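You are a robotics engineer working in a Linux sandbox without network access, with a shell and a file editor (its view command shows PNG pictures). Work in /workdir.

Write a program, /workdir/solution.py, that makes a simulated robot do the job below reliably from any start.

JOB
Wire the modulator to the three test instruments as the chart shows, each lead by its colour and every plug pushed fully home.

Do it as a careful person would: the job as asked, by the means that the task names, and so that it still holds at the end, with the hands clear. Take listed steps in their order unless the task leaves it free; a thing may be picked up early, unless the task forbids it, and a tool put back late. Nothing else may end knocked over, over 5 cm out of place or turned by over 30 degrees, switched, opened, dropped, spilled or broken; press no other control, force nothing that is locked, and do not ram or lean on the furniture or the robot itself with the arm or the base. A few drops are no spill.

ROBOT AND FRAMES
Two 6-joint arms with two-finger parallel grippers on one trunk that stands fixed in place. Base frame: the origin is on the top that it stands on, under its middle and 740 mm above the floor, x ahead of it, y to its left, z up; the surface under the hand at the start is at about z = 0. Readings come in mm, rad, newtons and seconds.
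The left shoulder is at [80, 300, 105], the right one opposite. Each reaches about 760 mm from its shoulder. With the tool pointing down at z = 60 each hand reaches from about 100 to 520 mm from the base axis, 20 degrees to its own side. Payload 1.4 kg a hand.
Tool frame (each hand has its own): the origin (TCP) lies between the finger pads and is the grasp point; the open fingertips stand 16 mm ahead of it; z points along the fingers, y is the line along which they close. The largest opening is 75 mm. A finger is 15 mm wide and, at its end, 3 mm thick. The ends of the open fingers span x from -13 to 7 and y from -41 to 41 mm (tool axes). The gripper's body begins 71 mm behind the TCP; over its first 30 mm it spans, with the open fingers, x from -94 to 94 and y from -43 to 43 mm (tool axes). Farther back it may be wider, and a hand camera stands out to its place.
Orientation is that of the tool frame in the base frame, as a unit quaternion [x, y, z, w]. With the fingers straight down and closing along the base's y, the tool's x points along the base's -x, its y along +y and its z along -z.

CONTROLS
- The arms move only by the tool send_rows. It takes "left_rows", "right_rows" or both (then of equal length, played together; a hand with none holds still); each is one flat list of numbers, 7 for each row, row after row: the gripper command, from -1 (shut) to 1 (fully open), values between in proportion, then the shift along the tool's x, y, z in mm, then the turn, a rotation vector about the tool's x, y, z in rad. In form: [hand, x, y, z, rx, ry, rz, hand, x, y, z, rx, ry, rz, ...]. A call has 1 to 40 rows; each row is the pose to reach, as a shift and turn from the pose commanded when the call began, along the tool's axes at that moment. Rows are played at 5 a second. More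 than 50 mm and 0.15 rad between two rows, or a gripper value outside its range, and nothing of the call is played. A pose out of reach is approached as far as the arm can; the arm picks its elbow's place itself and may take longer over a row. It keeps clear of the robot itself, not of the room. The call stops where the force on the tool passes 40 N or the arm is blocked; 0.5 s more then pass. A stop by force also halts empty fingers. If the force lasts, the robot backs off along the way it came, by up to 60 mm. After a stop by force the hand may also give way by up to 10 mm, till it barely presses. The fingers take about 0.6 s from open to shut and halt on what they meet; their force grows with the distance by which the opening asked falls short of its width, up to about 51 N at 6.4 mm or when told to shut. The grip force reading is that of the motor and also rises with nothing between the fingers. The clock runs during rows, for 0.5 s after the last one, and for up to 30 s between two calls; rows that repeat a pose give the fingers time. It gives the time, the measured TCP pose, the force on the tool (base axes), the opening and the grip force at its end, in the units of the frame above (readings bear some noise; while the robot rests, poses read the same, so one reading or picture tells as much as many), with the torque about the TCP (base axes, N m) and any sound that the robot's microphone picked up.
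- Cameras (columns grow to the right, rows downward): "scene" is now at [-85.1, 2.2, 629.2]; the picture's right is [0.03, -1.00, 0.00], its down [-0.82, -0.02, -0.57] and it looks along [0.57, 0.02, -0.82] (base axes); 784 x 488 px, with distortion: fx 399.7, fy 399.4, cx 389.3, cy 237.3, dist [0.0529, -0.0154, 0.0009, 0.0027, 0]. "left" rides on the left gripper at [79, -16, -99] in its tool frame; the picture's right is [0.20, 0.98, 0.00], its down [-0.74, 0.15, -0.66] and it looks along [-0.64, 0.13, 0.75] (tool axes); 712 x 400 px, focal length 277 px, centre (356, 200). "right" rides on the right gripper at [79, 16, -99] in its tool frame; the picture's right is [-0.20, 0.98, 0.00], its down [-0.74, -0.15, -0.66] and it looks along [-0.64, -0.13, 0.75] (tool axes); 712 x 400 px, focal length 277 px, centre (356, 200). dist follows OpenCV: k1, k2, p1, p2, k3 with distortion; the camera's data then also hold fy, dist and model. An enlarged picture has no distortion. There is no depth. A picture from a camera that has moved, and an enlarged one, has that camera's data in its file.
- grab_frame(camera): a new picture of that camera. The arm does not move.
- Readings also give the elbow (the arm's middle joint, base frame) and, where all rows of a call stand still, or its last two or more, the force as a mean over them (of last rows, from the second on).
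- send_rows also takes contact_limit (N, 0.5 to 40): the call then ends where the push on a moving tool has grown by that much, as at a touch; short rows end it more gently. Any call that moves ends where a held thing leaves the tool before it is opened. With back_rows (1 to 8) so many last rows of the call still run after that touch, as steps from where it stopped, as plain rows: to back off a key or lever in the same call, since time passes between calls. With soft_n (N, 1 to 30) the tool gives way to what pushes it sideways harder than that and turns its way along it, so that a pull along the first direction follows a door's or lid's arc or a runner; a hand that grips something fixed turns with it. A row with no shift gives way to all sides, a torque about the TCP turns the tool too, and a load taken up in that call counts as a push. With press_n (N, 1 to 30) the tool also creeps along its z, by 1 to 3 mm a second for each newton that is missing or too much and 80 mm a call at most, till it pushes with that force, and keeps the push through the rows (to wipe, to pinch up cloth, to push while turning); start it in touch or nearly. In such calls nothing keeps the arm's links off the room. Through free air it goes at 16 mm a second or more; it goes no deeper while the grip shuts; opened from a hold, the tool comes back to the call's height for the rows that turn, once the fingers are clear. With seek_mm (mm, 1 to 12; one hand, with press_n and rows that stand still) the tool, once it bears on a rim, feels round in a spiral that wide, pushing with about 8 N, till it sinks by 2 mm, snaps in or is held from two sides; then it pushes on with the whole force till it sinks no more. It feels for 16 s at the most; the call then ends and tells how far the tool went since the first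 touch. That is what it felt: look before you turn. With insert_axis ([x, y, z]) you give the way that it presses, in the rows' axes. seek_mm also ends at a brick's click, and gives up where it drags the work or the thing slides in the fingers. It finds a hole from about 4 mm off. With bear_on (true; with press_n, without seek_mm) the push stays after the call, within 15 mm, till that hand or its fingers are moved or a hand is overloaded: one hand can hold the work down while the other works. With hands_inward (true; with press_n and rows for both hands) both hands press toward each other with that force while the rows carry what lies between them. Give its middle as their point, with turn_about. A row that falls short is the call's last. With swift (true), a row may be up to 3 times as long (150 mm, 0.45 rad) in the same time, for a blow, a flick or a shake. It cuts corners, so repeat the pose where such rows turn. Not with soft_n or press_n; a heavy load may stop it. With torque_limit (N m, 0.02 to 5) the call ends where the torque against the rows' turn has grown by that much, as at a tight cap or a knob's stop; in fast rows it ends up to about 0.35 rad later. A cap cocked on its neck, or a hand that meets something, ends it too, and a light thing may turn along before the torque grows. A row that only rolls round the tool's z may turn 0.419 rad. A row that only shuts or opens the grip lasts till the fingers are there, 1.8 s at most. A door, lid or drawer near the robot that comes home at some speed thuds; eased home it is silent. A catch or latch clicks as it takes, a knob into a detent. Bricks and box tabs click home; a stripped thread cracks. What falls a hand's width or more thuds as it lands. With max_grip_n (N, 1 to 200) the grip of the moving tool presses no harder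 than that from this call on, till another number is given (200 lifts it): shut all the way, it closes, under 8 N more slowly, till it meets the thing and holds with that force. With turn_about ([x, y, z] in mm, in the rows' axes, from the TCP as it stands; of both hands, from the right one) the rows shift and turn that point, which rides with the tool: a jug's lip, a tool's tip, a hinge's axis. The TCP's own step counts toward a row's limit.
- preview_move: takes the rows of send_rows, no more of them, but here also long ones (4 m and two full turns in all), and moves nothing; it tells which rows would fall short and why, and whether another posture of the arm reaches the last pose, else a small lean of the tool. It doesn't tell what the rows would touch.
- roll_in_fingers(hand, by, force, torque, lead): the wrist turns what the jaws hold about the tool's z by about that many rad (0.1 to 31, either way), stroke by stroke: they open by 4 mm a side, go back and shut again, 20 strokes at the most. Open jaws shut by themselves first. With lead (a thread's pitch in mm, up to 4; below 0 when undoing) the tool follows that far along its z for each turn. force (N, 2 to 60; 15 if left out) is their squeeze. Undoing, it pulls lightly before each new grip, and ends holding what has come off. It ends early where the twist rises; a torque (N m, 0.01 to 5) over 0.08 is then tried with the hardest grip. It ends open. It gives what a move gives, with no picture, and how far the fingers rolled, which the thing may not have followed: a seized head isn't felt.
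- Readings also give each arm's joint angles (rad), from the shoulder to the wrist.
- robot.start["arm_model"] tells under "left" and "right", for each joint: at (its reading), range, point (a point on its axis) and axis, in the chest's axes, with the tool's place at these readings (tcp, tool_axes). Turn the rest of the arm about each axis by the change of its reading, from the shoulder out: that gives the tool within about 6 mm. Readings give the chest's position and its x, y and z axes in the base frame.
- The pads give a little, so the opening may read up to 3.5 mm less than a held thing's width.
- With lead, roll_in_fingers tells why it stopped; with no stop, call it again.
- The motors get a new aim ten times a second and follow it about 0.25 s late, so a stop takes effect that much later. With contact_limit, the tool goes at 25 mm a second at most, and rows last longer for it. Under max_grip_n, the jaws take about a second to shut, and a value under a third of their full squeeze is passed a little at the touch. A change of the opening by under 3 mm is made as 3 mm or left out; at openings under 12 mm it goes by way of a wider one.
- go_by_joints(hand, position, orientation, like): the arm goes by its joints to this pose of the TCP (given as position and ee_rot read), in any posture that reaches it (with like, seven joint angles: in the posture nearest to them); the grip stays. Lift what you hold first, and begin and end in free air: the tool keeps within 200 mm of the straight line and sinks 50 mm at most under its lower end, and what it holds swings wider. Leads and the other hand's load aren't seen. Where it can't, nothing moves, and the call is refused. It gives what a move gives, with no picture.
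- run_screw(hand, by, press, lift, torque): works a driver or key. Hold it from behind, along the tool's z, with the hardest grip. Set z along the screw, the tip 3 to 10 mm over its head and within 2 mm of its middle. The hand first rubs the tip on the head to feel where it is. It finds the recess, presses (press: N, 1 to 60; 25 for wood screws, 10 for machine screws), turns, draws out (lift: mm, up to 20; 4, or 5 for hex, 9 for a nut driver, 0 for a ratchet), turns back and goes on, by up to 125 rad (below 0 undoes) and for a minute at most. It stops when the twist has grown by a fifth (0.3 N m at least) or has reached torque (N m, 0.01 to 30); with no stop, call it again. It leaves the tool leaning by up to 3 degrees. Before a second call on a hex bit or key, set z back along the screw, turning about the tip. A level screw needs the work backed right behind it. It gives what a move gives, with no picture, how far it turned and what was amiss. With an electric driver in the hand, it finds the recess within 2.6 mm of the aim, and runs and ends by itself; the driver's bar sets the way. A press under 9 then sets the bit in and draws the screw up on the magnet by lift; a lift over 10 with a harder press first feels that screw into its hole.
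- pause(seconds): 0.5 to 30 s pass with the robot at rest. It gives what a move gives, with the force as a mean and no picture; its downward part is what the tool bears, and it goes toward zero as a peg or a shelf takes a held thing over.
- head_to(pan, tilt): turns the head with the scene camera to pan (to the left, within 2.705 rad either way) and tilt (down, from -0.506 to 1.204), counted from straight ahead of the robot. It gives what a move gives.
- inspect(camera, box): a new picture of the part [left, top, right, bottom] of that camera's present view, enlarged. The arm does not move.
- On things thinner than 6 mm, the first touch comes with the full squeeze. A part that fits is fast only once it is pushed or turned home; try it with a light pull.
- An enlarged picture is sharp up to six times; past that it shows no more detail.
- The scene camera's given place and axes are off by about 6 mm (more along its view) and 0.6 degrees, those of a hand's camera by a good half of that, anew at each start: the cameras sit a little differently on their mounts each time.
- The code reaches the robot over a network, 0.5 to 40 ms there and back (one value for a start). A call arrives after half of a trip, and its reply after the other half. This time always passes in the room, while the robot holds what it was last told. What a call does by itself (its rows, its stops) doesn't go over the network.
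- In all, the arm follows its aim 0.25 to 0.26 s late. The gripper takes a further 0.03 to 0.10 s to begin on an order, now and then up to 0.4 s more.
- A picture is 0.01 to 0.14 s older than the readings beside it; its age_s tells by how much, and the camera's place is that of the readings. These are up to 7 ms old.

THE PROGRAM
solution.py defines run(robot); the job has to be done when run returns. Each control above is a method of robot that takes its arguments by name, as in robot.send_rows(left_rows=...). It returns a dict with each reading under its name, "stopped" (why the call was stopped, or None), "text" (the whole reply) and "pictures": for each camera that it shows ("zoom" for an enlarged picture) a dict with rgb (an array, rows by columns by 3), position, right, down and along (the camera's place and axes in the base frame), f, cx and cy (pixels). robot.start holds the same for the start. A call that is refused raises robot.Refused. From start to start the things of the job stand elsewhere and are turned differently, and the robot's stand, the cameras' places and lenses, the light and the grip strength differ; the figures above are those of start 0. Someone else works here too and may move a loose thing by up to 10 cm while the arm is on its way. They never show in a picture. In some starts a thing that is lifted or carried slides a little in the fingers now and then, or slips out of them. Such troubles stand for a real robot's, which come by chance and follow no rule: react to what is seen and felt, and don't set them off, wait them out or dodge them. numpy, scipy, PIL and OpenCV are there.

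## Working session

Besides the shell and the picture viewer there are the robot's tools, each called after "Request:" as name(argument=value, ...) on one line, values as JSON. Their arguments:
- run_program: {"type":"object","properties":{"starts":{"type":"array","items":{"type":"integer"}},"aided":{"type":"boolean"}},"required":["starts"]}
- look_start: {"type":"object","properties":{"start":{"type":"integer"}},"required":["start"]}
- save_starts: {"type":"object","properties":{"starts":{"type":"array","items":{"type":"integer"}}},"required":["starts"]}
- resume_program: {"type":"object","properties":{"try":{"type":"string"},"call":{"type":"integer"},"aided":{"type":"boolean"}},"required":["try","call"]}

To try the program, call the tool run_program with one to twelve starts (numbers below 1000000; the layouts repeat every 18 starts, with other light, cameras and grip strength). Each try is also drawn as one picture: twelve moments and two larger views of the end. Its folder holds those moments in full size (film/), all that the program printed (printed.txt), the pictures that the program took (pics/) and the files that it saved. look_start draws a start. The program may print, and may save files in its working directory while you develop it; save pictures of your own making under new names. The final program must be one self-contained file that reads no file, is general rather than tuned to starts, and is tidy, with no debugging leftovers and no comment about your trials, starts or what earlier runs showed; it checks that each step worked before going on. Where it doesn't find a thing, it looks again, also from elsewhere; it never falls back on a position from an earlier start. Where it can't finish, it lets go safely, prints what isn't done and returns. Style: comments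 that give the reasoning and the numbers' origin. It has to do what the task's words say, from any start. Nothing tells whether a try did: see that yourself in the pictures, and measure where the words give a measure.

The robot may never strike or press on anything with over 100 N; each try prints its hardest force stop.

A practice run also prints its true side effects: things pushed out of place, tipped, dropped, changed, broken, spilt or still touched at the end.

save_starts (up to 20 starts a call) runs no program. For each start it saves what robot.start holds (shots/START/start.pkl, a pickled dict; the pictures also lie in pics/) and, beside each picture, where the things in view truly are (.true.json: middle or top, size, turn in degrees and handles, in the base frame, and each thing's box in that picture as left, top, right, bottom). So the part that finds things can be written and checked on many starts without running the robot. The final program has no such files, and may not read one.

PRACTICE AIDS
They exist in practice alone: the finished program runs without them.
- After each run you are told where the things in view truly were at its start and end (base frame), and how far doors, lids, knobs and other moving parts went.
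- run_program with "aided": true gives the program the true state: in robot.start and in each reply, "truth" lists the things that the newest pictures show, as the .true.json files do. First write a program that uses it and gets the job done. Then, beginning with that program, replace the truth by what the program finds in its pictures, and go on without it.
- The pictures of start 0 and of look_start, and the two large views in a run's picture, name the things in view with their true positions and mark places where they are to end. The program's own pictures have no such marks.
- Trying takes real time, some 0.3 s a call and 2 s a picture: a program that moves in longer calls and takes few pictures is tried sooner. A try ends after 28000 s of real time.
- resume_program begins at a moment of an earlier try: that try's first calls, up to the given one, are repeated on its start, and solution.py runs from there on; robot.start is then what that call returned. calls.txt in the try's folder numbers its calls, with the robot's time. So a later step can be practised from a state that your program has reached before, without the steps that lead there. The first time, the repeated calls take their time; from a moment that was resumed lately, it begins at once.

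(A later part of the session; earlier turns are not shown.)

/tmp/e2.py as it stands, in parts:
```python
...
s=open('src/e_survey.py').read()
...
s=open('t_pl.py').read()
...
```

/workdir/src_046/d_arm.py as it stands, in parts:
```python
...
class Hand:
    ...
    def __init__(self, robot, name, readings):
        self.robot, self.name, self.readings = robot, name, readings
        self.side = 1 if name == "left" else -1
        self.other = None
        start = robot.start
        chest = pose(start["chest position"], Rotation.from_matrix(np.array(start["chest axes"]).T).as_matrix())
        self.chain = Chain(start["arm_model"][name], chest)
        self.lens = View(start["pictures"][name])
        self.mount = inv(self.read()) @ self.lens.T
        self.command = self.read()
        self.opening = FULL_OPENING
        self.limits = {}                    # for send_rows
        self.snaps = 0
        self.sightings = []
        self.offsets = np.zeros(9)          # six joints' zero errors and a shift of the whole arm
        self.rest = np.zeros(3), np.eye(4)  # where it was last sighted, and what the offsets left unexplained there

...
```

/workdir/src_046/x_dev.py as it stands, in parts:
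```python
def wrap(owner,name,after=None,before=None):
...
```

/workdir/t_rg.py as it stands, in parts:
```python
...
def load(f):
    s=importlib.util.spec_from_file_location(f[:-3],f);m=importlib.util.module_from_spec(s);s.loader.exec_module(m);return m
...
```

```bash
cd /workdir && cat src/x_dev.py > src/x_res.py && cat >> src/x_res.py <<'EOF'
_run=run
def run(robot):
    class R:
        Refused=robot.Refused
        def __getattr__(s,n): return getattr(robot,n)
    r=R();r.start=dict(robot.start);pics={}
    for name in ('left','right'):
        x=robot.grab_frame(camera=name);r.start.update(x);pics[name]=x['pictures'][name]
    r.start['pictures']=pics
    if 'arm_model' not in r.start: r.start['arm_model']=MODEL
    wrap(Job,'prepare',lambda _,s:s.plugged.update({k:c for c,ks in s.wiring.items() for k in ks}))
    _run(r)
EOF
python - <<'EOF'
import pickle
open('src/x_res.py','a').write('MODEL='+repr(pickle.load(open('shots/16/start.pkl','rb'))['arm_model'])+'\n')
EOF
tail -c 300 src/x_res.py; ./build.sh x_res; cat mv.sh
```

```text
 1.0, 0.0], [0.0, 0.0, 0.0], [-0.0031, 1.0, 0.0], [-0.0031, 1.0, 0.0], [-1.0, -0.0031, -0.0058], [0.0058, 0.0046, -1.0]], 'slides': [False, False, False, False, False, False, False], 'tcp': [399.1, -297.8, 25.7], 'tool_axes': [[-1.0, 0.006, -0.0058], [0.0059, 1.0, 0.0047], [0.0058, 0.0046, -1.0]]}}
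#!/bin/bash
# one line per run: the moves
for r in "$@"; do echo -n "$r: "; grep "^== move\|^The .*: \|^Parking\|^Stopping\|INSERTED False\|SIGHT FAILED\|^While" runs/$r/out.txt | python3 -c "
import sys,re
o=[]
for l in sys.stdin:
    if l.startswith('=='):
        v=[float(x) for x in re.findall(r'-?\d+\.?\d*',l)];w=l.split()
        s=w[1][4:5]+w[2][0]+w[4][0].upper()+f'({v[1]:.0f},{v[2]:.0f},{v[6]:.0f})'
        s+=str(int(v[7])) if re.search(r'-> \d #',l) else f'>({v[7]:.0f},{v[8]:.0f},{v[12]:.0f})'
        o.append(s+'#'+re.search(r'# (\d+)',l)[1])
    else: o.append('!'+' '.join(l.split())[:60 if l[0]!=' ' else 14]+'!')
print(*o)"; done
```

Request:
resume_program(try="046_start358", call=929)

```text
start 358: the program ran to its end; ended at 1143 s after 277 calls; force stops 1, the hardest at 40 N; side effects: none; picture: runs/047_start358/film.png
truly, at the start (base frame, mm): yellow lead middle [271.0, 6.0, 4.0]; yellow plug middle [238.0, 236.0, 8.0], turned -100.0 degrees; yellow plug middle [265.0, -220.0, 8.0], turned -111.0 degrees; white lead middle [235.0, 1.0, 4.0]; white plug middle [310.0, 223.0, 7.0], turned -32.0 degrees; white plug middle [189.0, -229.0, 7.0], turned -176.0 degrees; red lead middle [330.0, -138.0, 3.0]; red plug middle [388.0, 87.0, 7.0], turned -30.0 degrees; red plug middle [308.0, -370.0, 7.0], turned -171.0 degrees; black lead middle [236.0, -77.0, 3.0]; black plug middle [249.0, 145.0, 7.0], turned -35.0 degrees; black plug middle [261.0, -306.0, 7.0], turned -159.0 degrees; reject tray middle [395.0, 365.0, 14.0], turned -90.0 degrees; new capacitor middle [280.0, 400.0, 29.0], turned -90.0 degrees; capacitor holder middle [280.0, 400.0, 6.0], turned -90.0 degrees; spacer sleeve middle [328.0, 492.0, 85.0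], turned -90.0 degrees
truly, at the end (base frame, mm): yellow lead middle [358.0, 56.0, 24.0]; yellow plug middle [438.0, 3.0, 40.0], turned 90.0 degrees; yellow plug middle [438.0, 182.0, 40.0], turned 90.0 degrees; white lead middle [376.0, 32.0, 21.0]; white plug middle [438.0, 45.0, 40.0], turned -90.0 degrees; white plug middle [438.0, 126.0, 40.0], turned -91.0 degrees; red lead middle [318.0, -136.0, 18.0]; red plug middle [436.0, -39.0, 40.0], turned -89.0 degrees; red plug middle [436.0, -203.0, 40.0], turned -90.0 degrees; black lead middle [320.0, -188.0, 19.0]; black plug middle [436.0, -81.0, 40.0], turned -90.0 degrees; black plug middle [436.0, -284.0, 40.0], turned -90.0 degrees; red thumb nut middle [328.0, 492.0, 110.0], turned -90.0 degrees; spacer sleeve middle [328.0, 492.0, 85.0], turned -90.0 degrees; slotted guard middle [328.0, 550.0, 95.0], turned -90.0 degrees; new capacitor middle [280.0, 400.0, 29.0], turned -90.0 degrees
8 0
```

```bash
cd /workdir && ./mv.sh 047_start358; grep "^seats\|^loose" runs/047_start358/out.txt | tail -12; grep "preview_move" runs/047_start358/replies.txt | grep -i short | cut -c1-420 | sed -n '1,3p;$p'; grep -c . runs/047_start358/replies.txt; grep -n "^#[4-7][0-9] " runs/047_start358/replies.txt | cut -c1-60 | tr '\n' ';' | cut -c1-1500
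```

```text
047_start358: CyL(312,28,-11)>(275,13,17)#67 CyL(295,20,12)>(234,33,-8)#93 wL(383,26,-15)2#115 yL(374,66,22)3#163 !INSERTED False! wL(430,118,0)1#248
seats 0:0.3 3:None 1:-0.0 2:-0.0 4:0.3 7:-0.0 5:-0.1 8:0.4
loose y[411.  57.]/16/0.90 # 50
seats 0:0.3 1:-0.0 2:-0.0 4:0.3 7:-0.0 5:-0.1 8:0.4
loose y[411.  57.]/17/0.90 # 61
seats 0:0.3 1:-0.1 2:0.2 4:0.3 7:-0.0 5:-0.1 8:0.4
loose y[393.  65.]/30/0.98 # 88
seats 0:0.1 1:-0.0 2:None 4:-0.4 7:-0.0 5:-0.1 8:0.4
loose y[348.  64.]/6/0.72 w[383.  26.]/-15/0.99 # 114
seats 0:0.1 1:-0.0 4:-0.5 7:-0.0 5:-0.1 8:0.4 2:0.5
loose y[374.  66.]/22/0.76 # 162
seats 0:0.1 1:0.9 4:-0.3 7:-0.0 5:-0.1 8:0.4 2:-0.1 3:-0.1
seats 0:0.1 1:-0.0 4:-0.3 7:-0.0 5:-0.1 8:0.4 2:-0.1 3:-0.1
#51 preview_move {'left_rows': (14, [1.0, 258.56, -303.04, -31.58, 1.18, 0.7, 1.88])} :: left hand would fall short: row 14 (row 14: joint 4 at its end (1 is at the shoulder); short by 32.0 mm and 0.0 rad; no clear posture reaches the last pose from here; it does with the tool turned by [-0.07, -0.244, 0.0] rad about the base axes)
#52 preview_move {'right_rows': (14, [1.0, 265.96, 280.26, -40.96, -1.19, 0.74, -1.86])} :: right hand would fall short: row 14 (row 14: joint 4 at its end (1 is at the shoulder); short by 40.0 mm and 0.0 rad; no clear posture reaches the last pose from here; it does with the tool turned by [0.07, -0.244, 0.0] rad about the base axes)
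#64 preview_move {'right_rows': (18, [1.0, 380.02, 364.87, 93.46, 1.87, -0.04, 2.47])} :: right hand would fall short: row 13, 14, 15, 16, 17, 18 (row 13: joint 4, 6 at its end (1 is at the shoulder); short by 25.0 mm and 2.758 rad; another posture of the arm reaches the last pose)
#64 preview_move {'right_rows': (18, [1.0, 380.02, 364.87, 93.46, 1.87, -0.04, 2.47])} :: right hand would fall short: row 13, 14, 15, 16, 17, 18 (row 13: joint 4, 6 at its end (1 is at the shoulder); short by 25.0 mm and 2.758 rad; another posture of the arm reaches the last pose)
275
40:#40 preview_move {'right_rows': (19, [1.0, 250.19, 80.0, ;41:#41 inspect {'camera': 'scene', 'box': [250, 163, 381, 24;42:#42 inspect {'camera': 'scene', 'box': [326, 163, 457, 24;43:#43 inspect {'camera': 'scene', 'box': [274, 163, 405, 24;44:#44 inspect {'camera': 'scene', 'box': [308, 163, 439, 24;45:#45 inspect {'camera': 'scene', 'box': [344, 163, 475, 24;46:#46 inspect {'camera': 'scene', 'box': [415, 163, 545, 24;47:#47 inspect {'camera': 'scene', 'box': [362, 163, 493, 24;48:#48 inspect {'camera': 'scene', 'box': [450, 163, 580, 24;49:#49 inspect {'camera': 'scene', 'box': [437, 205, 705, 37;50:#50 inspect {'camera': 'scene', 'box': [223, 212, 465, 36;51:#51 preview_move {'left_rows': (14, [1.0, 258.56, -303.04;52:#52 preview_move {'right_rows': (14, [1.0, 265.96, 280.26;53:#53 inspect {'camera': 'scene', 'box': [250, 163, 381, 24;54:#54 inspect {'camera': 'scene', 'box': [274, 163, 405, 24;55:#55 inspect {'camera': 'scene', 'box': [308, 163, 439, 24;56:#56 inspect {'camera': 'scene', 'box': [344, 163, 475, 24;57:#57 inspect {'camera': 'scene', 'box': [415, 163, 545, 24;58:#58 inspect {'camera': 'scene', 'box': [362, 163, 493, 24;59:#59 inspect {'camera': 'scene', 'box': [450, 163, 580, 24;60:#60 inspect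 {'camera': 'scene', 'box': [437, 205, 705, 37;61:#61 inspect {'camera': 'scene', 'box': [223, 212, 465, 36;62:#62 preview_move {'left_rows': (18, [1.0, 352.67, -304.56;63:#63 preview_move {'right_rows': (18, [1.0, 381.32, 371.01;64:#64 preview_move {'right_rows': (
```

```bash
cd /workdir && ls && ls src && cat build.sh && wc -l src/*.py && grep -n "def surveys" -A45 src/*.py
```

```text
ba.pkl
ba.py
ba2.py
brief.sh
build.sh
cache
cal.py
dev.py
ed.py
fing.py
kin.py
mont.py
mv.sh
pics
runs
seats.pkl
see.py
shots
sights.pkl
solution.py
solution_036.py
solution_041.py
solution_042.py
solution_046.py
src
src_024
src_025
src_029
src_033
src_036
src_039
src_040
src_041
src_042
src_046
start0
t_358.py
t_all.py
t_ap.py
t_bl.py
t_br.py
t_c2.py
t_chk.py
t_cmp.py
t_col.py
t_dz.py
t_e.py
t_end.py
t_ex.py
t_f.py
t_find.py
t_find2.py
t_fp.py
t_fp2.py
t_g.py
t_h.py
t_held.py
t_ins.py
t_k.py
t_lib.py
t_m.py
t_mesh.py
t_mh.py
t_o.py
t_over.py
t_p2.py
t_p3.py
t_p4.py
t_p5.py
t_p6.py
t_p7.py
t_pair.py
t_pl.py
t_plan.py
t_plug.py
t_pull.py
t_px.py
t_px2.py
t_q.py
t_r.py
t_r2.py
t_re.py
t_rg.py
t_row.py
t_rows.py
t_s.py
t_s2.py
t_s3.py
t_s4.py
t_s5.py
t_sb.py
t_seat.py
t_seat0.py
t_seat2.py
t_seat3.py
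t_seat4.py
t_seat5.py
t_seat6.py
t_seat7.py
t_seat8.py
t_sh.py
t_snap.py
t_sur.py
t_sur2.py
t_top.py
t_tops.py
t_tows.py
t_tows2.py
t_tows3.py
t_tv.py
t_v.py
t_y.py
tows.pkl
views.pkl
a_base.py
b_row.py
c_plug.py
d_arm.py
e_insert.py
e_survey.py
f_job.py
x_common.py
x_dev.py
x_dev2.py
x_devtools.py
x_exp1.py
x_exp2.py
x_exp3.py
x_exp4.py
x_exp5.py
x_exp6.py
x_exp7.py
x_res.py
z_run.py
#!/bin/bash
cat src/[a-g]_*.py src/x_devtools.py src/$1.py > solution.py
   222 src/a_base.py
   114 src/b_row.py
    87 src/c_plug.py
   276 src/d_arm.py
    99 src/e_insert.py
   237 src/e_survey.py
   744 src/f_job.py
    37 src/x_common.py
    61 src/x_dev.py
    58 src/x_dev2.py
    27 src/x_devtools.py
    52 src/x_exp1.py
    25 src/x_exp2.py
    13 src/x_exp3.py
    22 src/x_exp4.py
    57 src/x_exp5.py
    13 src/x_exp6.py
    40 src/x_exp7.py
    74 src/x_res.py
    10 src/z_run.py
  2268 total
src/f_job.py:127:    def surveys(self):
src/f_job.py-128-        """Looks at the mat: from the head, also at its edges if a plug is missing, and at last with the hands."""
src/f_job.py-129-        def survey(views, looking=None):
src/f_job.py-130-            return Survey(self.row, views, sum((hand.spheres(hand is not looking) for hand in self.hands), [(np.zeros(3), 65)]))
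src/f_job.py-131-
src/f_job.py-132-        (near, right), (far, left) = AREA
src/f_job.py-133-        views = [self.enlarge(grid((90 - self.row[0, 3], far), sides, (0,))) for sides in ((-470, -30), (-50, 390))]
src/f_job.py-134-        seen = survey(views)
src/f_job.py-135-        if any(sum(clarity > CLEAR for clarity, _ in seen.plugs(colour)) < len(self.open_sockets(colour)) for colour in COLOURS):
src/f_job.py-136-            self.turn_head(0, 1.15)
src/f_job.py-137-            seen = survey([self.enlarge(grid((near, far), (y - 240, y + 240), (0,))) for y in (right + 240, left - 240)] + views)
src/f_job.py-138-            self.turn_head(0, 0.95)
src/f_job.py-139-        yield seen
src/f_job.py-140-        for hand in self.hands:
src/f_job.py-141-            # From over the middle, towards the foot of the other arm.
src/f_job.py-142-            T = flat_pose(240, hand.side * 30, 170, -hand.side * 1.9) @ pose(R=leaning(0))
src/f_job.py-143-            if hand.reaches(T):
src/f_job.py-144-                attempt(hand.travel, T)
src/f_job.py-145-                seen = survey([hand.look()], hand)
src/f_job.py-146-                self.park(hand)
src/f_job.py-147-                yield seen
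src/f_job.py-148-
src/f_job.py-149-    def check_seats(self):
src/f_job.py-150-        """A cord that was tugged may have drawn its plug out again, wholly or in part."""
src/f_job.py-151-        out = {k: standing_out(self.enlarge([(-10, SOCKET_Y[k], SOCKET_Z)]), self.row, k) for k in self.plugged}
src/f_job.py-152-        self.plugged = {k: colour for k, colour in self.plugged.items() if out[k] is not None}
src/f_job.py-153-        self.proud = {k: out[k] for k in self.plugged if out[k] > HOME}
src/f_job.py-154-
src/f_job.py-155-    # ------------------------------------------------------------ planning
src/f_job.py-156-
src/f_job.py-157-    def clearance(self, T, opening=30.0, load=np.zeros((0, 3)), boxes=None):
src/f_job.py-158-        """How far the hand at T, and these points that it carries, keep off what stands on the bench."""
src/f_job.py-159-        if boxes is None:
src/f_job.py-160-            boxes = [(0, CASE_DEPTH, right, left, top) for left, right, top in CASES] + BESIDE + [plug_box(k) for k in self.plugged]
src/f_job.py-161-        x0, x1, y0, y1, top = np.array(boxes).T
src/f_job.py-162-        x, y, z = apply(inv(self.row) @ T, np.r_[hand_points(opening), load]).T[..., None]
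src/f_job.py-163-        return np.max([x0 - x, x - x1, y0 - y, y - y1, z - top], 0).min()
src/f_job.py-164-
src/f_job.py-165-    def ease(self, hand, G):
src/f_job.py-166-        """How well a hand can come down to a grasp G: the joints' slack, or -1."""
src/f_job.py-167-        return hand.slack(G, shifted(G, (0, 0, HOVER))) if self.clearance(G) > MIN_CLEARANCE else -1.0
src/f_job.py-168-
src/f_job.py-169-    def comes_down(self, hand, *grasps):
src/f_job.py-170-        """Whether the way there is free, and the robot's own body leaves room for grasps that may turn out 8 mm off."""
src/f_job.py-171-        above, shifts = shifted(grasps[0], (0, 0, HOVER)), grid((-8, 8), (-8, 8), (0,))
src/f_job.py-172-        return (min(map(self.clearance, hand.route(hand.tool(), above)[:-1])) > 2 * MIN_CLEARANCE
```

```bash
cd /workdir && cat src/a_base.py src/b_row.py src/c_plug.py
```

```text
"""Wire the modulator to the three test instruments as the chart shows.

The head's camera finds the row of instruments, reads the chart and surveys the leads on the mat. One move
is then chosen and made: a plug goes to its socket, or, where it cannot be taken there from how it lies, it
is first laid elsewhere or drawn out by its cord. Since the leads drag each other about, the mat and the
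seated plugs are looked at afresh after every move.

The arms are soft and their readings are off by more than a socket is wide, so each hand's camera measures
the plug before and after the grasp, and steers the pin by the instruments' fronts.
"""

from collections import namedtuple
from itertools import islice, product

import cv2
import numpy as np
from scipy.ndimage import gaussian_filter1d, map_coordinates, median_filter
from scipy.spatial.transform import Rotation


# ---------------------------------------------------------------- poses (4 x 4, mm)

def turn(rotvec):
    return cv2.Rodrigues(np.asarray(rotvec, float))[0]


def rotvec(R):
    return Rotation.from_matrix(R).as_rotvec()


def pose(p=(0, 0, 0), R=np.eye(3)):
    T = np.eye(4)
    T[:3, :3], T[:3, 3] = R, p
    return T


def flat_pose(x, y, z, yaw=0.0):
    return pose((x, y, z), turn((0, 0, yaw)))


def inv(T):
    return pose(-T[:3, :3].T @ T[:3, 3], T[:3, :3].T)


def apply(T, P):
    return np.asarray(P, float) @ T[:3, :3].T + T[:3, 3]


def shifted(T, d):
    return pose(d) @ T


def heading(T):
    return np.arctan2(T[1, 0], T[0, 0])


def gap(A, B):
    """Distance and angle between two poses."""
    return np.linalg.norm(A[:3, 3] - B[:3, 3]), np.linalg.norm(rotvec(A[:3, :3].T @ B[:3, :3]))


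def between(A, B, s):
    w = rotvec(A[:3, :3].T @ B[:3, :3])
    return pose(A[:3, 3] + s * (B[:3, 3] - A[:3, 3]), A[:3, :3] @ turn(s * w))


def unit(v):
    return v / (np.linalg.norm(v, axis=-1, keepdims=True) + 1e-12)


def grid(*ranges):
    return np.array(list(product(*ranges)), float)


def leaning(lean):
    """Tool axes with the fingers leaning forward (+x) by this angle from straight down."""
    return turn((0, -lean, 0)) @ np.diag([-1.0, 1.0, -1.0])


# ---------------------------------------------------------------- pictures

class View:
    """A picture with its lens. T is the camera's pose in the base frame, as far as it is known."""

    def __init__(self, picture):
        self.rgb = np.asarray(picture["rgb"], np.float32)
        self.size = np.array(self.rgb.shape[1::-1])
        self.f = np.array([picture["f"], picture.get("fy", picture["f"])], float)
        self.centre = np.array([picture["cx"], picture["cy"]], float)
        self.dist = picture.get("dist")
        axes = np.stack([picture["right"], picture["down"], picture["along"]], 1)
        self.T = pose(picture["position"], Rotation.from_matrix(axes).as_matrix())

    def pixels(self, Q):
        """Pixels of points in the camera's frame; those behind the camera land far outside."""
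        xy = np.clip(Q[..., :2] / np.maximum(Q[..., 2:], 1e-3), -3, 3)
        if self.dist is not None:
            k1, k2, p1, p2, k3 = self.dist
            x, y = xy[..., 0], xy[..., 1]
            r = np.minimum(x * x + y * y, 3.0)
            s = 1 + r * (k1 + r * (k2 + r * k3))
            xy = np.stack([x * s + 2 * p1 * x * y + p2 * (r + 2 * x * x),
                           y * s + p1 * (r + 2 * y * y) + 2 * p2 * x * y], -1)
        return xy * self.f + self.centre

    def project(self, P):
        return self.pixels(apply(inv(self.T), P))

    def inside(self, uv, margin=0):
        return ((uv > margin) & (uv < self.size - margin)).all(-1)

    def box_round(self, uv):
        """The smallest part of the picture, of its own shape, that holds these pixels; sharp to six times."""
        low, high = np.clip(uv.min(0), 0, self.size), np.clip(uv.max(0), 0, self.size)
        half = max(((high - low) / self.size).max(), 1 / 6) * self.size / 2
        middle = np.clip((low + high) / 2, half, self.size - half)
        return [int(round(v)) for v in (*(middle - half), *(middle + half))]

    def sample(self, image, P):
        """The image at a grid of points in the base frame."""
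        uv = (self.project(P) - 0.5).astype(np.float32)
        return cv2.remap(image, uv[..., 0], uv[..., 1], cv2.INTER_LINEAR)


def blur(image, sigma):
    return cv2.GaussianBlur(np.asarray(image, np.float32), (0, 0), sigma)


def edge_frame(view, C, outline):
    """Pixels and picture normals of an outline (points, tangents, bright sides) at pose C in the camera."""
    P, tangent, bright = outline
    uv = view.pixels(apply(C, P))
    d = view.pixels(apply(C, P + 0.1 * tangent)) - uv
    n = unit(np.stack([-d[:, 1], d[:, 0]], 1))
    return uv, n * np.sign(((view.pixels(apply(C, P + 0.1 * bright)) - uv) * n).sum(1))[:, None]


def edge_strength(image, uv, n, s):
    """How steeply the image changes at distances s along each normal.

    In an image of one channel only a rise counts. In a colour image any change does, and neighbouring
    profiles are averaged against the grain.
    """
    along = np.arange(-3, 4, 1.5) if image.ndim == 3 else np.zeros(1)
    at = uv[:, None, None] + s[:, None, None] * n[:, None, None] + along[:, None] * n[:, None, None, ::-1] * (-1, 1) - 0.5
    profiles = [map_coordinates(channel, [at[..., 1], at[..., 0]], order=1, cval=np.nan).mean(2)
                for channel in np.atleast_3d(image).transpose(2, 0, 1)]
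    slopes = gaussian_filter1d(profiles, 1.5, axis=2, order=1) / (s[1] - s[0])
    return np.sqrt((slopes ** 2).mean(0)) if image.ndim == 3 else slopes[0]


def find_edges(image, uv, n, reach, floor):
    """Along each normal, the clearest edge within reach, to a fraction of a pixel."""
    s = np.arange(-reach - 1, reach + 1.01, 0.25)
    slope = edge_strength(image, uv, n, s)
    seen = np.isfinite(slope).all(1)
    slope = np.nan_to_num(slope)
    k = np.argmax(slope[:, 4:-4], 1) + 4
    a, b, c = (slope[np.arange(len(k)), k + i] for i in (-1, 0, 1))
    offset = s[k] + 0.125 * (a - c) / np.minimum(a - 2 * b + c, -1e-9)
    return seen & (b > floor) & (b >= a) & (b >= c), uv + n * offset[:, None], seen


def fit_outline(view, image, outline_at, C, prior, sigma, reaches, floor, pivot=(0, 0, 0)):
    """Move a thing's pose in the camera, C, until its outline lies on the picture's edges.

    prior is the pose expected and sigma its spread (three turns about pivot, three shifts, in the
    thing's axes). Returns the pose, and for each outline point whether it lies on an edge and
    whether it is in the picture.
    """
    base = prior @ pose(pivot)
    D = inv(base) @ C @ pose(pivot)
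    x = np.r_[rotvec(D[:3, :3]), D[:3, 3]]
    weight = 1 / np.asarray(sigma, float)

    def at(x):
        return base @ pose(x[3:], turn(x[:3])) @ inv(pose(pivot))

    for reach in reaches:
        outline = outline_at(at(x))
        uv, n = edge_frame(view, at(x), outline)
        found, edge, seen = find_edges(image, uv, n, reach, floor)

        def misfit(x):
            return ((view.pixels(apply(at(x), outline[0])) - edge) * n).sum(1)

        for _ in range(4):
            r = misfit(x)
            J = np.stack([(misfit(x + d) - r) / 1e-4 for d in 1e-4 * np.eye(6)], 1)
            # Cauchy weights; neighbouring points err together, so each counts as good to half the reach.
            w = found / (1 + (4 * r / reach) ** 2) / (reach / 2) ** 2
            x = x - np.linalg.solve(J.T @ (J * w[:, None]) + np.diag(weight ** 2),
                                    J.T @ (w * r) + weight ** 2 * x)
    return at(x), found & (np.abs(misfit(x)) < 0.4 * reaches[-1]), seen


def best_shifts(view, image, outline_at, guesses, reach):
    """For each guessed pose in the camera, the shift across the view that best lays the outline on edges."""
    soft = blur(image, 1.3)
    g = (cv2.Sobel(soft, cv2.CV_32F, 1, 0) + 1j * cv2.Sobel(soft, cv2.CV_32F, 0, 1)) / 8
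    # Squaring a direction as a complex number makes a rise and a fall count alike.
    power = 2 if image.ndim == 3 else 1
    g = (g ** 2).mean(2) / ((np.abs(g) ** 2).mean(2) + 0.012 ** 2) if power == 2 else g / (np.abs(g) + 0.02)
    g = np.pad([g.real, g.imag], ((0, 0), (2 * reach, 2 * reach), (2 * reach, 2 * reach))).astype(np.float32)
    results = []
    for C in guesses:
        outline = outline_at(C)
        uv, n = edge_frame(view, C, outline)
        keep = view.inside(uv, 1 - reach)
        votes = np.zeros((2 * reach + 1,) * 2, np.float32)
        for (u, v), d in zip(uv[keep].astype(int) + reach, (n[keep] @ (1, 1j)) ** power):
            window = g[:, v:v + 2 * reach + 1, u:u + 2 * reach + 1]
            votes += float(d.real) * window[0] + float(d.imag) * window[1]
        v, u = np.array(np.unravel_index(votes.argmax(), votes.shape)) - reach
        depth = apply(C, outline[0][keep])[:, 2].sum() / max(keep.sum(), 1)
        results.append((votes.max(), shifted(C, (*(depth * np.array([u, v]) / view.f), 0))))
    return [C for _, C in sorted(results, key=lambda r: -r[0])]


def brightness(view):
    """Logarithmic, so that an edge is as steep in shade as in light."""
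    return np.log(blur(view.rgb[..., 1], 0.6) + 10)


# ---------------------------------------------------------------- the instruments

# The four fronts lie in one plane. Row frame: origin on the mat under the middle of that plane,
# x into the instruments, y to the left. The sizes were measured from pictures of the fronts.
SOCKET_Y = np.array([261, 205, 124, 82, 40, -2, -74, -124, -205, -261], float)
SOCKET_Z = 40.0
RING_RADIUS = 9.17
# Light front plates (1) and the receiver's dark display (-1): left, right, bottom, top.
PLATES = [(291, 171, 21, 77, 1), (-48, -150, 21, 77, 1), (-174, -292, 21, 93, 1), (-188, -278, 70, 88, -1)]
MODULATOR_BAND = (141, -19, 21)
# Each case: left, right, height (the modulator's with the part on its top).
CASES = [(294, 168, 82), (150, -28, 68), (-44, -154, 82), (-170, -296, 98)]
CASE_DEPTH = 110
# What else the hands keep out of: near, far, right, left, height. Another job's tray, part holder and
# charger stand to the left of the instruments, and a wall ends the bench on the right.
BESIDE = [(-108, 0, 384, 505, 30), (-215, -125, 435, 525, 55), (-300, 300, 550, 900, 300), (-600, 600, -900, -540, 900)]


def row_outline():
    points = []
    for y in SOCKET_Y:
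        for a in np.linspace(0, 2 * np.pi, 24, endpoint=False):
            points.append((y + RING_RADIUS * np.cos(a), SOCKET_Z + RING_RADIUS * np.sin(a), np.cos(a), np.sin(a)))
    for left, right, bottom, top, light in PLATES:
        for y in np.linspace(left - 5, right + 5, 24):
            points += [(y, bottom, 0, light), (y, top, 0, -light)]
        for z in np.arange(bottom + 4, top - 3, 4.5):
            points += [(left, z, -light, 0), (right, z, light, 0)]
    points += [(y, MODULATOR_BAND[2], 0, 1) for y in np.linspace(*MODULATOR_BAND[:2], 24)]
    points = np.array(points)
    P, bright = np.insert(points[:, :2], 0, 0, 1), np.insert(points[:, 2:], 0, 0, 1)
    return P, np.cross(bright, (1, 0, 0)), bright


ROW_OUTLINE = row_outline()


def fit_row(view, guesses, prior, sigma, pivot, reach):
    """The row's pose in the camera, how many of its outline points bear that out, and how many are in view."""
    image = brightness(view)
    fits = [fit_outline(view, image, lambda _: ROW_OUTLINE, C, C if prior is None else prior, sigma,
                        (9, 6, 4, 3, 2, 1.5, 1.5), 0.03, pivot)
            for C in best_shifts(view, image, lambda _: ROW_OUTLINE, guesses, reach)[:4]]
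    return max(((C, good.sum(), seen.sum()) for C, good, seen in fits), key=lambda fit: fit[1])


def track_row(view, C, pivot):
    """The row's pose in a hand's camera, looked for ever more widely round C, or None.

    A fit that has caught on the wrong edges has up to 0.66 of its points borne out, mostly under 0.4;
    the true one has 0.52 to 0.96, and some 85 points where plugs hide the rings at the row's end.
    The widest search allows for the 6 degrees by which an arm may be off.
    """
    fits = []
    for roll, yaws, depths, reach, enough in ((0, (0,), (0,), 16, 0.7), (0.05, (-0.025, 0, 0.025), (-5, 0, 5), 24, 0.5),
                                              (0.11, np.arange(-0.09, 0.1, 0.03), (-12, 0, 12), 50, 0.42)):
        guesses = [C @ pose(pivot + (x, 0, 0), turn((a, 0, b))) @ pose(-pivot)
                   for x, a, b in grid(depths, np.arange(-roll, roll + 0.01, 0.0167), yaws)]
        fits.append(fit_row(view, guesses, C, (0.05,) * 3 + (10,) * 3, pivot, reach))
        found, good, seen = max(fits, key=lambda fit: fit[1])
        if good > max(enough * seen, 75):      # at the row's end, with its sockets full, there are some 85
            return found
    return None


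def locate_row(view):
    """The row's pose in the base frame from a whole scene picture, or None."""
    guesses = [inv(view.T) @ flat_pose(x, y, 0, yaw) for x in range(250, 560, 60)
               for y in range(-240, 241, 80) for yaw in np.radians(np.arange(-10, 11, 2.5))]
    C, good, _ = fit_row(view, guesses, None, (0.015, 0.015, 0.05, 10, 10, 10), (0, 0, SOCKET_Z), 20)
    if good < 0.55 * len(ROW_OUTLINE[0]):
        return None
    # One picture tells distance poorly, so the row is slid along the line of sight until it stands on the mat.
    T = view.T @ C
    eye, middle = view.T[:3, 3], apply(T, (0, 0, SOCKET_Z))
    middle = eye + (middle - eye) * (SOCKET_Z - eye[2]) / (middle[2] - eye[2])
    along = T[:3, 1] - (middle - eye) * T[2, 1] / (middle[2] - eye[2])
    return flat_pose(middle[0], middle[1], 0, np.arctan2(-along[0], along[1]))


# ---------------------------------------------------------------- the fingers

FINGER_REAR, FINGER_END = 6.85, 16.0      # tool x of the edge that faces the camera, tool z of the tips


def finger_thickness(z):
    return 2.36 + 0.18 * (FINGER_END - z)


def finger_outline(width):
    """Outline of both fingertips as the hand's camera sees it (tool frame; measured from pictures)."""
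    rows = []
    for side in (1, -1):
        for d in np.linspace(2, 18, 12):
            z = FINGER_END - d
            rows.append([(FINGER_REAR, side * (width / 2 + finger_thickness(z)), z), (0, side * 0.18, -1), (0, side, 0)])
        for d in np.linspace(3, 24, 12):
            rows.append([(-6.6 - 0.77 * d, side * width / 2, FINGER_END - d), (-0.77, 0, -1), (0, -side, 0)])
        for y in (0.8, 1.2, 1.6, 2.0):
            rows.append([(FINGER_REAR, side * (width / 2 + y), FINGER_END), (0, 1, 0), (0, 0, 1)])
    return tuple(np.array(rows, float).transpose(1, 0, 2))


def fit_mount(view, mount, width):
    """The camera's pose in the tool frame from the open fingertips, whose distance gives the depth."""
    image = np.log(blur(view.rgb.max(2), 0.7) + 10)
    outline = finger_outline(width)
    guesses = [pose((0, 0, dz)) @ inv(mount) for dz in range(-16, 17, 2)]
    fits = [fit_outline(view, image, lambda _: outline, C, inv(mount), (1e-4,) * 3 + (8,) * 3, (5, 3, 2, 1.5), 0.02)
            for C in best_shifts(view, image, lambda _: outline, guesses, 50)[:3]]
    C, good, _ = max(fits, key=lambda fit: fit[1].sum())
    return inv(C), good.mean()


# ---------------------------------------------------------------- the plugs

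# Plug frame: origin in the middle of the body's front face, x along the pin, z up. All four kinds have
# the same body, a box with faceted round edges, and differ in the pin (sizes measured from pictures).
BODY_LENGTH, BODY_HALF, BODY_ROUNDING = 28.0, 7.0, 3.0
PIN_LENGTH = {"yellow": 14.0, "white": 14.0, "red": 9.0, "black": 9.0}
MIDDLE = pose((-BODY_LENGTH / 2, 0, 0))


def body_vertices():
    facets = unit(np.array(list(product((0, 1), repeat=3))[1:], float))
    corner = np.array([BODY_LENGTH / 2, BODY_HALF, BODY_HALF]) + BODY_ROUNDING * (facets - 1)
    return apply(MIDDLE, np.concatenate([corner * signs for signs in product((1, -1), repeat=3)]))


BODY = body_vertices()


def plug_outline(C, count=120):
    """Evenly spread points on the body's silhouette at pose C in the camera."""
    Q = apply(C, BODY)
    xy = (1000 * Q[:, :2] / Q[:, 2:]).astype(np.float32)
    hull = cv2.convexHull(xy, returnPoints=False)[:, 0]
    hull = np.r_[hull, hull[0]]
    marks = np.r_[0, np.cumsum(np.linalg.norm(np.diff(xy[hull], axis=0), axis=1))]
    s = (np.arange(count) + 0.5) / count * marks[-1]
    k = np.searchsorted(marks, s) - 1
    a, b = BODY[hull[k]], BODY[hull[k + 1]]
    P = a + (b - a) * ((s - marks[k]) / (marks[k + 1] - marks[k]))[:, None]
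    return P, unit(b - a), unit(MIDDLE[:3, 3] - P)


def held_outline(C, mount):
    """The part of a held plug's silhouette that the finger on the camera's side does not hide."""
    outline = plug_outline(C)
    P = apply(mount @ C, outline[0])
    x, y, z = (P + np.arange(2.0, 50)[:, None, None] * unit(mount[:3, 3] - P)).transpose(2, 0, 1)
    into_finger = y * np.sign(mount[1, 3]) - BODY_HALF + 0.5
    hidden = (into_finger > 0) & (into_finger < finger_thickness(z)) & (x < FINGER_REAR + 1) & (z < FINGER_END + 1)
    return tuple(part[~hidden.any(0)] for part in outline)


def about_middle(P, shift=(0, 0, 0), angles=(0, 0, 0)):
    return P @ MIDDLE @ pose(shift, Rotation.from_euler("xyz", angles).as_matrix()) @ inv(MIDDLE)


def laid_flat(P):
    return flat_pose(*(P @ MIDDLE)[:3, 3], heading(P)) @ inv(MIDDLE)


def fit_plug(view, guesses, prior, sigma, reach, outline_at=plug_outline):
    """Possible poses of the plug in the camera, best first, each with the share of its outline that lies on edges.

    The glossy sides mirror the mat, so the silhouette is told by its sharpness and not by its colour.
    """
    image = np.log(blur(view.rgb, 0.7) + 10)
    fits = [fit_outline(view, image, outline_at, C, prior, sigma, (7, 5, 3, 2, 2), 0.012, MIDDLE[:3, 3])
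            for C in best_shifts(view, image, outline_at, guesses, reach)[:8]]
    return sorted(((C, good.mean()) for C, good, _ in fits), key=lambda fit: -fit[1])


def pixels_at(image, uv):
    return np.stack([map_coordinates(channel, uv.T[::-1] - 0.5, order=1, mode="nearest") for channel in image.transpose(2, 0, 1)], -1)


def standing_out(view, row, k):
    """How far the plug in socket k stands out, from an enlarged scene picture; None if there is no plug."""
    C, S = inv(view.T) @ row, pose((0, SOCKET_Y[k], SOCKET_Z))
    # The camera's given place is least sure along its line of sight.
    guesses = [shifted(C, d * unit(apply(C, S[:3, 3]))) for d in range(-24, 25, 6)]
    C = fit_row(view, guesses, None, (0.005,) * 3 + (5,) * 3, S[:3, 3], 12)[0] @ S
    image, outs, scores = np.log(blur(view.rgb, 0.7) + 10), np.arange(-0.5, 8, 0.1), []
    # The pin is round, so the body may be rolled. Every place is tried, since the fronts have edges close by.
    for P in (C @ pose(R=turn((roll, 0, 0))) for roll in np.arange(-0.7, 0.85, 0.1)):
        outline = plug_outline(P)
        uv, n = view.pixels(apply(P, outline[0] - outs[:, None, None] * (1, 0, 0))), edge_frame(view, P, outline)[1]
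        step = np.linalg.norm(pixels_at(image, uv + n) - pixels_at(image, uv - n), axis=-1)
        scores.append((step / (step + 0.14)).mean(0))
    scores = np.max(scores, 0)
    # From above, this part of the body hides some of the even grey plate below the socket.
    body, *beside = (np.median(pixels_at(image, view.pixels(apply(C, grid(range(-12, -8), y + np.arange(-4, 5), (0,))))), 0)
                     for y in (0, -17, 17))
    # An empty socket scores up to 0.44, and a plug from 0.5.
    there = scores.max() > 0.5 or all(np.abs(body - plate).max() > 0.2 for plate in beside)
    return outs[scores.argmax()] if there else None
```

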